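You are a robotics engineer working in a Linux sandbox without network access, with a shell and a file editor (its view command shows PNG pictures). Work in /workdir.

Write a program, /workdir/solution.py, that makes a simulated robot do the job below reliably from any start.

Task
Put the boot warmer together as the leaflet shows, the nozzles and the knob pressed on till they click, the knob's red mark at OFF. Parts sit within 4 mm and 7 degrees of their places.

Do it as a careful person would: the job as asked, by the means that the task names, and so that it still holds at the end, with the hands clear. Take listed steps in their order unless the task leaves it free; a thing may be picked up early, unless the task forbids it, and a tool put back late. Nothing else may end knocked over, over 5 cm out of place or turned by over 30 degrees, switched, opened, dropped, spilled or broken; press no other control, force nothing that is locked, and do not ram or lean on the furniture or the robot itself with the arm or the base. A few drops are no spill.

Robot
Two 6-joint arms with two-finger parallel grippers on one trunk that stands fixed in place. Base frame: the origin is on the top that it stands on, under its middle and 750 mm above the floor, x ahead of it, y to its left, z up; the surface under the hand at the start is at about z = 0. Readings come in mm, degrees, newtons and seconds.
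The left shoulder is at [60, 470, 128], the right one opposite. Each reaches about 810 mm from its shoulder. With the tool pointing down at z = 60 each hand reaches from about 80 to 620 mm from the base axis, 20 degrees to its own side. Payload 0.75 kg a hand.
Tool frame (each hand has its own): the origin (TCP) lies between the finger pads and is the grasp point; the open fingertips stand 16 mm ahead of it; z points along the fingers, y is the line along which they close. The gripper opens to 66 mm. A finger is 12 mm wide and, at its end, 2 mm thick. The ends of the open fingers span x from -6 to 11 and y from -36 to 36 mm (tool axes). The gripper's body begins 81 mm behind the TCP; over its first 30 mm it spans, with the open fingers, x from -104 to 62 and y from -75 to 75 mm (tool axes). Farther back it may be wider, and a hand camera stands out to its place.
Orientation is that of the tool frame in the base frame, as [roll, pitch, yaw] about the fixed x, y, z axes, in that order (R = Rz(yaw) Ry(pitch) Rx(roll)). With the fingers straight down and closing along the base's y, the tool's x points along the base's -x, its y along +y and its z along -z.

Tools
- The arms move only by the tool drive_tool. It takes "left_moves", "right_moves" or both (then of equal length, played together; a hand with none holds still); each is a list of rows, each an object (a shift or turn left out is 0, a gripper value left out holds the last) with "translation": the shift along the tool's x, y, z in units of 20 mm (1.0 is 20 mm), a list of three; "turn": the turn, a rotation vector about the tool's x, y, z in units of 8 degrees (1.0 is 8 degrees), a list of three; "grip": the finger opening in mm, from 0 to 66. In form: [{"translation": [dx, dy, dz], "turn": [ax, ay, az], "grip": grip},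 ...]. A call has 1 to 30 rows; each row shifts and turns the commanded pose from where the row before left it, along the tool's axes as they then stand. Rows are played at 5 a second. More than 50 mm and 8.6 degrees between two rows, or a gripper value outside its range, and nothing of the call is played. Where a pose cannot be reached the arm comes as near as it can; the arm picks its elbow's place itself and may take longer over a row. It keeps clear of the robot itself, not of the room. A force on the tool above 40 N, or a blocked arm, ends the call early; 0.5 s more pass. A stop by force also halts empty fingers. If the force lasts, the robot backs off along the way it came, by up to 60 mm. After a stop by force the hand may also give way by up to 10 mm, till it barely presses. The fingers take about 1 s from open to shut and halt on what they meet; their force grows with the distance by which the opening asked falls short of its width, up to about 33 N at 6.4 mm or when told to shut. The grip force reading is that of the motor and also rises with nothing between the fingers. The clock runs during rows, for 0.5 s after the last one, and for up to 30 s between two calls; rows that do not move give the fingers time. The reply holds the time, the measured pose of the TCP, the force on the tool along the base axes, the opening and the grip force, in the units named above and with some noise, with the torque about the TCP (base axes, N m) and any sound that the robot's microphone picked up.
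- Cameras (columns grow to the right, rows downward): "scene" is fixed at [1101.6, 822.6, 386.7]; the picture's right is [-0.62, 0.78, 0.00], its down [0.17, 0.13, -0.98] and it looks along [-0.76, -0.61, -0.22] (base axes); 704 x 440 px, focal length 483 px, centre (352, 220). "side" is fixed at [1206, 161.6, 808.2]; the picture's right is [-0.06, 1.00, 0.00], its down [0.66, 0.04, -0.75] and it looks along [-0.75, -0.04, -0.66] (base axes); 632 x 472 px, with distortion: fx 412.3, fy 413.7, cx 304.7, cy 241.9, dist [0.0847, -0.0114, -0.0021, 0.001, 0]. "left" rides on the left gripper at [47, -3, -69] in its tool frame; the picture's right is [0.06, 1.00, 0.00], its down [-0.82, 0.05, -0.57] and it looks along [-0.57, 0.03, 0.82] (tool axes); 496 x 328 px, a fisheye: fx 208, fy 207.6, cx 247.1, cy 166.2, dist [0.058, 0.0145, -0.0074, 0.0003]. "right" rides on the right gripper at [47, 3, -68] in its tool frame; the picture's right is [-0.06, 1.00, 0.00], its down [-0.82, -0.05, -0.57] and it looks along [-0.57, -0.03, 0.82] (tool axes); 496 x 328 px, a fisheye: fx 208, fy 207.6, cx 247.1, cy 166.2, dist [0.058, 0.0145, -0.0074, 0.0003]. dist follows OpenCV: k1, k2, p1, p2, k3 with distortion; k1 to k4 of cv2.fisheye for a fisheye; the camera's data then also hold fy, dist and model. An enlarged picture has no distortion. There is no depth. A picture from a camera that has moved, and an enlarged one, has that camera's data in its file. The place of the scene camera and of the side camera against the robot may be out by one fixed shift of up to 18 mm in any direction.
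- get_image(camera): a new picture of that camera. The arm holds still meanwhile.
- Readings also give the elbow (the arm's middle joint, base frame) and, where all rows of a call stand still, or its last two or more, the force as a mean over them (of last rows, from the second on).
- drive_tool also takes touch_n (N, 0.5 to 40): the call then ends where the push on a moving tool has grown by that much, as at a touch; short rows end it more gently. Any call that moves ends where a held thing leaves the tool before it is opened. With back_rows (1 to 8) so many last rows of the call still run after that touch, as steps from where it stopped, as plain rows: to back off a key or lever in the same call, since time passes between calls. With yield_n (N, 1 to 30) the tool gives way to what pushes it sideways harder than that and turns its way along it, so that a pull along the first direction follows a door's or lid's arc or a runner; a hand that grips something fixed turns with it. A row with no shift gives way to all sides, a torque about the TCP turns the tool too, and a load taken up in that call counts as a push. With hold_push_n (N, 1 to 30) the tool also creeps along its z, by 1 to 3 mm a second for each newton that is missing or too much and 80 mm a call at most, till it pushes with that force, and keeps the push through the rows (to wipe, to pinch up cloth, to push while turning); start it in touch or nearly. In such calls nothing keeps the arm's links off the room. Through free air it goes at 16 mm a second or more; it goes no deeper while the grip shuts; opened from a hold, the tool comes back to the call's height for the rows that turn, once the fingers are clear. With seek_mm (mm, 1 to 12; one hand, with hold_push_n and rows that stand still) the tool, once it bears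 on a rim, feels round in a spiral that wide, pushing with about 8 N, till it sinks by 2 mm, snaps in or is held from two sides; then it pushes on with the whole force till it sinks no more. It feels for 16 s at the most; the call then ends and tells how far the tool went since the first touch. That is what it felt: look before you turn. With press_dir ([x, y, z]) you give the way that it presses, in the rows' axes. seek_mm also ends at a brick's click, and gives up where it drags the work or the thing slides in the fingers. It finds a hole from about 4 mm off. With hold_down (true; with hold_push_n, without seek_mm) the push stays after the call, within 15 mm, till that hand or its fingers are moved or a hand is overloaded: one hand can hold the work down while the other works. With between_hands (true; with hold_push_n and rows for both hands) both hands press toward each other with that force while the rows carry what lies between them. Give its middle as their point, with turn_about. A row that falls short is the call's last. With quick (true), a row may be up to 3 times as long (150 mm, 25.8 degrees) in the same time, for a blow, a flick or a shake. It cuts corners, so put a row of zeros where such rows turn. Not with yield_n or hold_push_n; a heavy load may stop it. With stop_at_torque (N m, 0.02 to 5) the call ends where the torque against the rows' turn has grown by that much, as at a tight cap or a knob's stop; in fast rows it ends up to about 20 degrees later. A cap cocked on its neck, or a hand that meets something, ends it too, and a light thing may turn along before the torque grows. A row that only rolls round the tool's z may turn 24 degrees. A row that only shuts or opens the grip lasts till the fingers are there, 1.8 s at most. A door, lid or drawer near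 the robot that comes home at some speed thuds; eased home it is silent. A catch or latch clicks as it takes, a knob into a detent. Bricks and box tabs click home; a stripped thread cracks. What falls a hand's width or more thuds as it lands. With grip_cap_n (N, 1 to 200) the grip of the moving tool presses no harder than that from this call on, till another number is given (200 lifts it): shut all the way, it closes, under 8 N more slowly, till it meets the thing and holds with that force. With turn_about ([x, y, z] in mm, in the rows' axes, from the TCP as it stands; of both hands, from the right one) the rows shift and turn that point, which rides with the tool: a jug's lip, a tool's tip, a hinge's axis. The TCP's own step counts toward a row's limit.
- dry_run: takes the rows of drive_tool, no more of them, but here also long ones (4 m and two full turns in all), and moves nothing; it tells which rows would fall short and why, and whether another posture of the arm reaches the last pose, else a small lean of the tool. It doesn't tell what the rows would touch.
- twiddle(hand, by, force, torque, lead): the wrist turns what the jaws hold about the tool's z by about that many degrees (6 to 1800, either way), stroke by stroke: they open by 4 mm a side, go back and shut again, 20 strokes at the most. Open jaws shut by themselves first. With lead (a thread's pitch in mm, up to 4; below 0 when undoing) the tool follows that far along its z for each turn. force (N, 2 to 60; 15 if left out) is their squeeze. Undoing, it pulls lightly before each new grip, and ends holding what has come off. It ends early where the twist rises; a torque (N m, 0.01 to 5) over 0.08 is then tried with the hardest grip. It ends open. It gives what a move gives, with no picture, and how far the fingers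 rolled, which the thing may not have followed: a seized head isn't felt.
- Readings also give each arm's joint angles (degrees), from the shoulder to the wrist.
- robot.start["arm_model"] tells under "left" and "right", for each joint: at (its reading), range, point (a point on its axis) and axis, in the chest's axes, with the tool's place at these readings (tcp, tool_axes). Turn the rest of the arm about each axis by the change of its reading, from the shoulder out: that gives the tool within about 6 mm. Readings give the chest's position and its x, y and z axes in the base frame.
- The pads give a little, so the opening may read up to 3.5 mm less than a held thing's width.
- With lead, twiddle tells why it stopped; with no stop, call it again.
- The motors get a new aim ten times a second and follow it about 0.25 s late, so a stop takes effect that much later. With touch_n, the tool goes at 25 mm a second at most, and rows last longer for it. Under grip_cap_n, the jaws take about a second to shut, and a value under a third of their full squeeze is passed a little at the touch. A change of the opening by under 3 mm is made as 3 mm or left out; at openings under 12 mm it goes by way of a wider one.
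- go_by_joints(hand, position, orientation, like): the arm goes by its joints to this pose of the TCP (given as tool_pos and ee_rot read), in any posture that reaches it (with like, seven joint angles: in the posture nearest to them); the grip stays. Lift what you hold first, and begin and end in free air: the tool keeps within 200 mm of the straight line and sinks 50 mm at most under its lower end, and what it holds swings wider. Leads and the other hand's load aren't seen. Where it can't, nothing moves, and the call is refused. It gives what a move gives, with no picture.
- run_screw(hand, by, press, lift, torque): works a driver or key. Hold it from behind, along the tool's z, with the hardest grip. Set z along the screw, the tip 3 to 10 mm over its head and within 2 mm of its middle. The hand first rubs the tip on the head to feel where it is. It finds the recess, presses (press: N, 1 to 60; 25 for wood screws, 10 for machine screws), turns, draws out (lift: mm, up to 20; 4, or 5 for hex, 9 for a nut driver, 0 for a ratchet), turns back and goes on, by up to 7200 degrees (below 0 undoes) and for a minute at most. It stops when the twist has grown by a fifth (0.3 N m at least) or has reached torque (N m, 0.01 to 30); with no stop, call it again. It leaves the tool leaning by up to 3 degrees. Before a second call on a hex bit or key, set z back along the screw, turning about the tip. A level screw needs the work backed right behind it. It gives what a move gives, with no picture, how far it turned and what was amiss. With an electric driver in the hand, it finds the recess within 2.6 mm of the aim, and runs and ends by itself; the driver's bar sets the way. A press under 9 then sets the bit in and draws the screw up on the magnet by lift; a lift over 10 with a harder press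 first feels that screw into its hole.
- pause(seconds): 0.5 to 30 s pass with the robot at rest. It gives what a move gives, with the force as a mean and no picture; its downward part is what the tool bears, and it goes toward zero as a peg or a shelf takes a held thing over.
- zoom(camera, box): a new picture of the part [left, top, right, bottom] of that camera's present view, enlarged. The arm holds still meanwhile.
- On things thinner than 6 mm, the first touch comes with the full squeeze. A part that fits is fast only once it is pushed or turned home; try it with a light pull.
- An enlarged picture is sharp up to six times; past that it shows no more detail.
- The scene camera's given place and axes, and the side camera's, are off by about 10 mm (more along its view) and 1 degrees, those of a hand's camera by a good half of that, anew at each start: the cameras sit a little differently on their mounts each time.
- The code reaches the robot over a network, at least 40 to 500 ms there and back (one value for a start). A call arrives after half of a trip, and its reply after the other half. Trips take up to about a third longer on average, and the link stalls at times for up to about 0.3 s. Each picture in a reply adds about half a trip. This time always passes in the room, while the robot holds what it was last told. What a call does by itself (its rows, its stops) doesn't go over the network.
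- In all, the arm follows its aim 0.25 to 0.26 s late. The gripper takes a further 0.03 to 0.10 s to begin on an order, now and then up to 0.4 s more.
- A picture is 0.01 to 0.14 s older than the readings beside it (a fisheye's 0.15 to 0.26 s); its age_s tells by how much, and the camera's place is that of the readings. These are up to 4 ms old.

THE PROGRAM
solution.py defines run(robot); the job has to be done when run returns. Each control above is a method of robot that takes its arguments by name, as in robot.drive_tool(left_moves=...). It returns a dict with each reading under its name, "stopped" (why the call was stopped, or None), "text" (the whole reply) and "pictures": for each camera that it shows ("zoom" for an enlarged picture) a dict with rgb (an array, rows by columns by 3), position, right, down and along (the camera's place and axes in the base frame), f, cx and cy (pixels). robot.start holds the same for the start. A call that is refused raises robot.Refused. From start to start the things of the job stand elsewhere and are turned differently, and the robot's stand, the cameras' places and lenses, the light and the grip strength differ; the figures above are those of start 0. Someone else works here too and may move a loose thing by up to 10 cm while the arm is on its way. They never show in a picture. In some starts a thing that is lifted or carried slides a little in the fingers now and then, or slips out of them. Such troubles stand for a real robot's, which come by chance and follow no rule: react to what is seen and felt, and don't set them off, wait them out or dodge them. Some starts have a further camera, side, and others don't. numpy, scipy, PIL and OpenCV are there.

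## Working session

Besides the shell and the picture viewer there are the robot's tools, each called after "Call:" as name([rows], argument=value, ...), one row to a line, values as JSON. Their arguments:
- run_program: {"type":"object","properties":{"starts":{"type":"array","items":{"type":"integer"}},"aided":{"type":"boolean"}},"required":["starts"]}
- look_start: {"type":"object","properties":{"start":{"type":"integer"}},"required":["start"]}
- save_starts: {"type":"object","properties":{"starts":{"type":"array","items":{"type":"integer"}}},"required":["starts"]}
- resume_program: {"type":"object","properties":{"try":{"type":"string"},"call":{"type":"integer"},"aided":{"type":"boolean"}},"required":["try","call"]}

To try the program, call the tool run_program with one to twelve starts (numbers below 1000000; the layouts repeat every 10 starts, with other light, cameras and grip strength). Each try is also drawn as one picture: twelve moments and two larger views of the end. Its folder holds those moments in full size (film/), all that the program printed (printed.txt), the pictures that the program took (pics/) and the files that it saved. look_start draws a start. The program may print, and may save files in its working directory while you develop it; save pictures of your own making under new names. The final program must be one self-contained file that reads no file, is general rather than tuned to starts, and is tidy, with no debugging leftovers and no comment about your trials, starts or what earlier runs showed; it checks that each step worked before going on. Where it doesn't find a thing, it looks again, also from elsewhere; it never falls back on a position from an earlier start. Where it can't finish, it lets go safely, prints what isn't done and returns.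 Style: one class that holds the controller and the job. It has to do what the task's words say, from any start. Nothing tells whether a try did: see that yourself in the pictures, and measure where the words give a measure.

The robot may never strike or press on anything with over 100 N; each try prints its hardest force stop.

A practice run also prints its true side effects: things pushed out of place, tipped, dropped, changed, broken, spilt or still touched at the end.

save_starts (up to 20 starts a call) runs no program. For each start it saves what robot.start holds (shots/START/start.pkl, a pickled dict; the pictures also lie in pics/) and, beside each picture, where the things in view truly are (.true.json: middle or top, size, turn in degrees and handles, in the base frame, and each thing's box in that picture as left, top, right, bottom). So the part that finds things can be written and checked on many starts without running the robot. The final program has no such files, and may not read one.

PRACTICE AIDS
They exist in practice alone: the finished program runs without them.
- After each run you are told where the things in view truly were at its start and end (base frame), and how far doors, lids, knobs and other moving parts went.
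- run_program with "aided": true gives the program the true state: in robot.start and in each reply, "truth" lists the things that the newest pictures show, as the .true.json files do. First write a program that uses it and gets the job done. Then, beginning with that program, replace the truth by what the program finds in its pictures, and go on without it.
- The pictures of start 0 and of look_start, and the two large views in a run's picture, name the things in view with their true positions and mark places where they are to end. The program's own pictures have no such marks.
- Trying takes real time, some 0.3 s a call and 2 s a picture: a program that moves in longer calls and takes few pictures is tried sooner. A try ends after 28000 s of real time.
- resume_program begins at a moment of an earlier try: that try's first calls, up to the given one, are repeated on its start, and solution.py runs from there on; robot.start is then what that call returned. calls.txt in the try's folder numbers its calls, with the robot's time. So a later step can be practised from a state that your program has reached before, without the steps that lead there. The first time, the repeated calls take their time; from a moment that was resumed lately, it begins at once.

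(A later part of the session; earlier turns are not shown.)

View /workdir/tmp/s186.jpg

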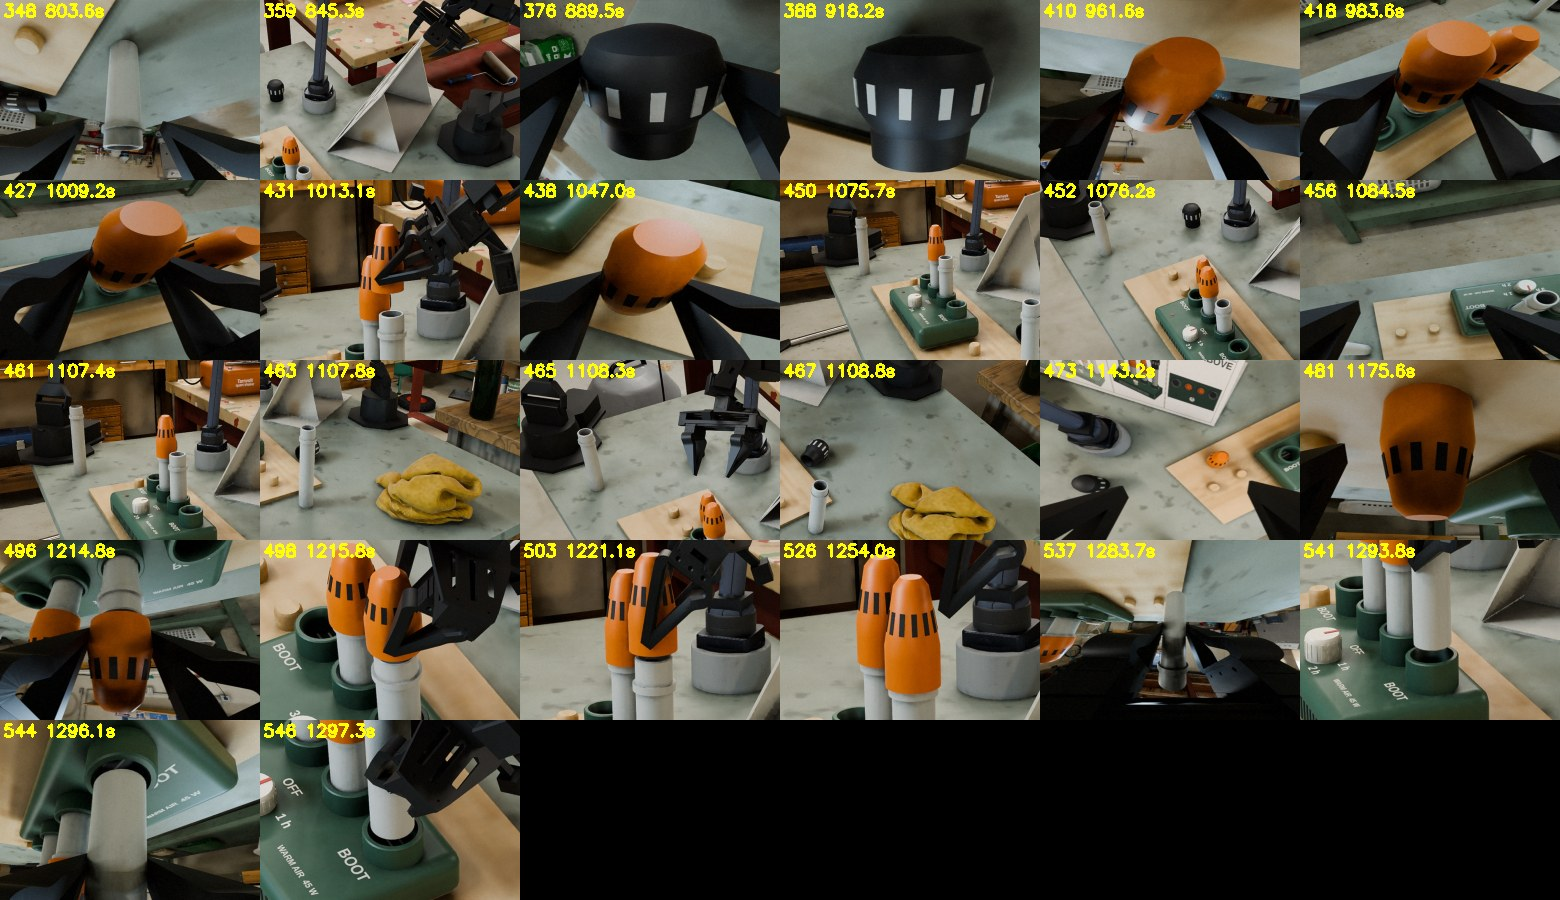

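View /workdir/tmp/s175.jpg

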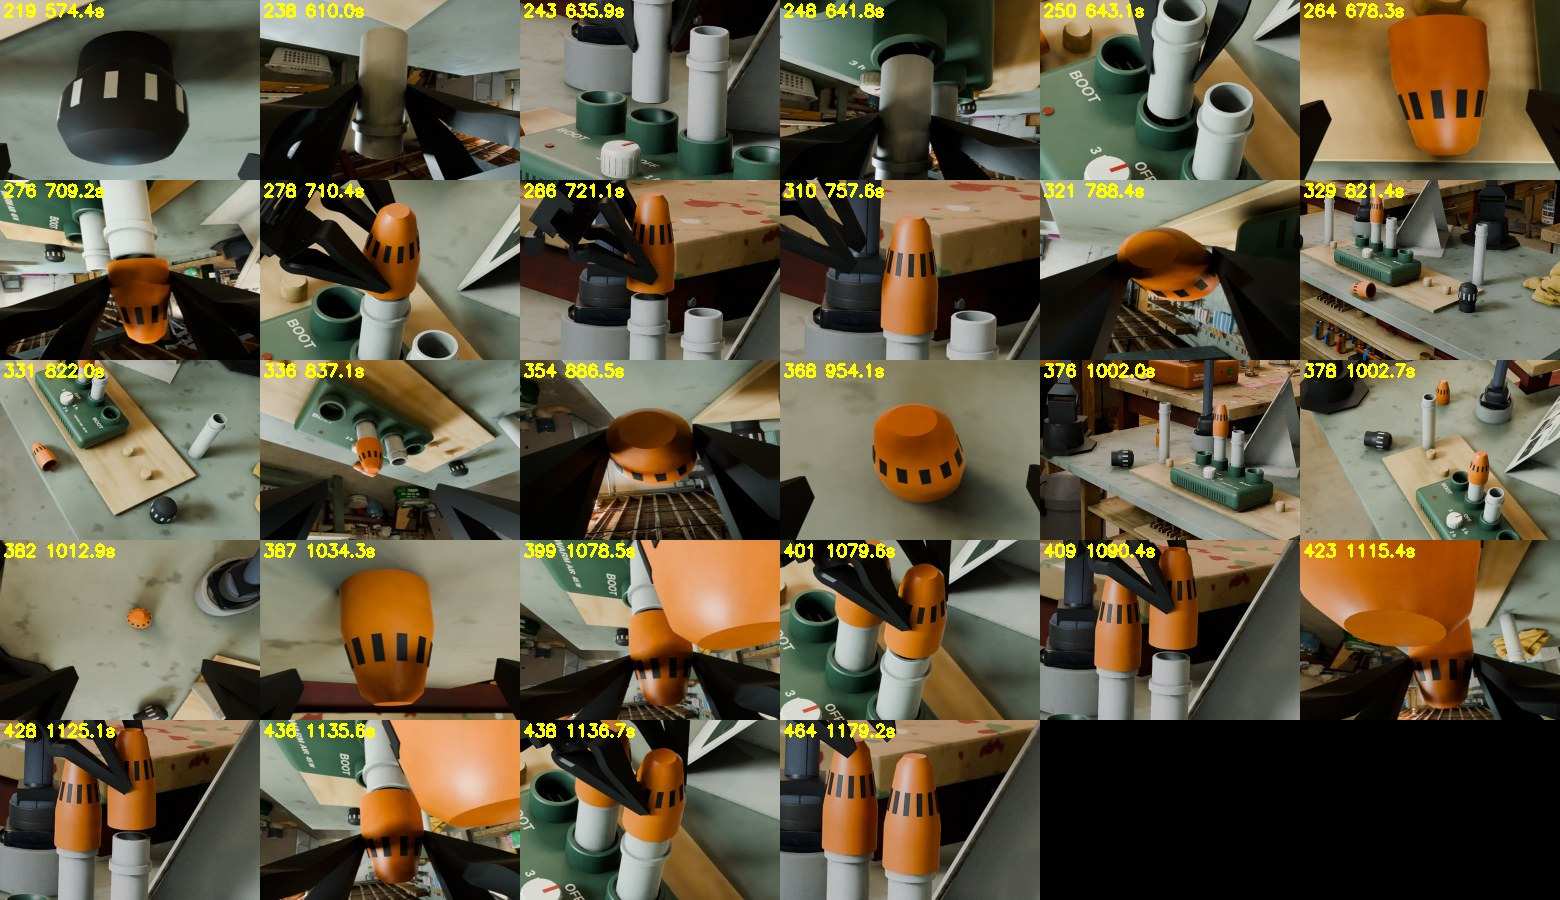

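```bash
cd /workdir && for d in runs/053_* runs/054_*; do cmp solution.py $d/solution.py && echo "same $d"; done; grep -n "^class \|^import \|^from " solution.py; grep -n -i "open(\|pickle\|imwrite\|truth\|aided\|trial\|layout\|start [0-9]\|debug\|todo" solution.py; grep -c "print(" solution.py
```

```text
same runs/053_start170
same runs/053_start173
same runs/053_start174
same runs/053_start175
same runs/053_start178
same runs/053_start179
same runs/054_start181
same runs/054_start182
same runs/054_start183
same runs/054_start186
same runs/054_start187
5:from functools import partial
6:from types import SimpleNamespace as Record
8:import cv2
9:import numpy as np
10:from scipy.optimize import least_squares
11:from scipy.sparse.csgraph import dijkstra
12:from scipy.spatial import ConvexHull
13:from scipy.spatial.transform import Rotation
1113:class BootWarmerJob:
1610:        trials = [self.weigh(views, thing(part.model, part.pose), 3, part) for part in known]
1611:        self.parts = [part for part, trial in zip(known, trials) if trial.merit > (0.58 if part.seat else LIKELY)]
1613:        for part, trial in zip(known, trials):
1614:            part.pose = part.pose if part.seat or trial.merit <= LIKELY else trial.pose
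3
```

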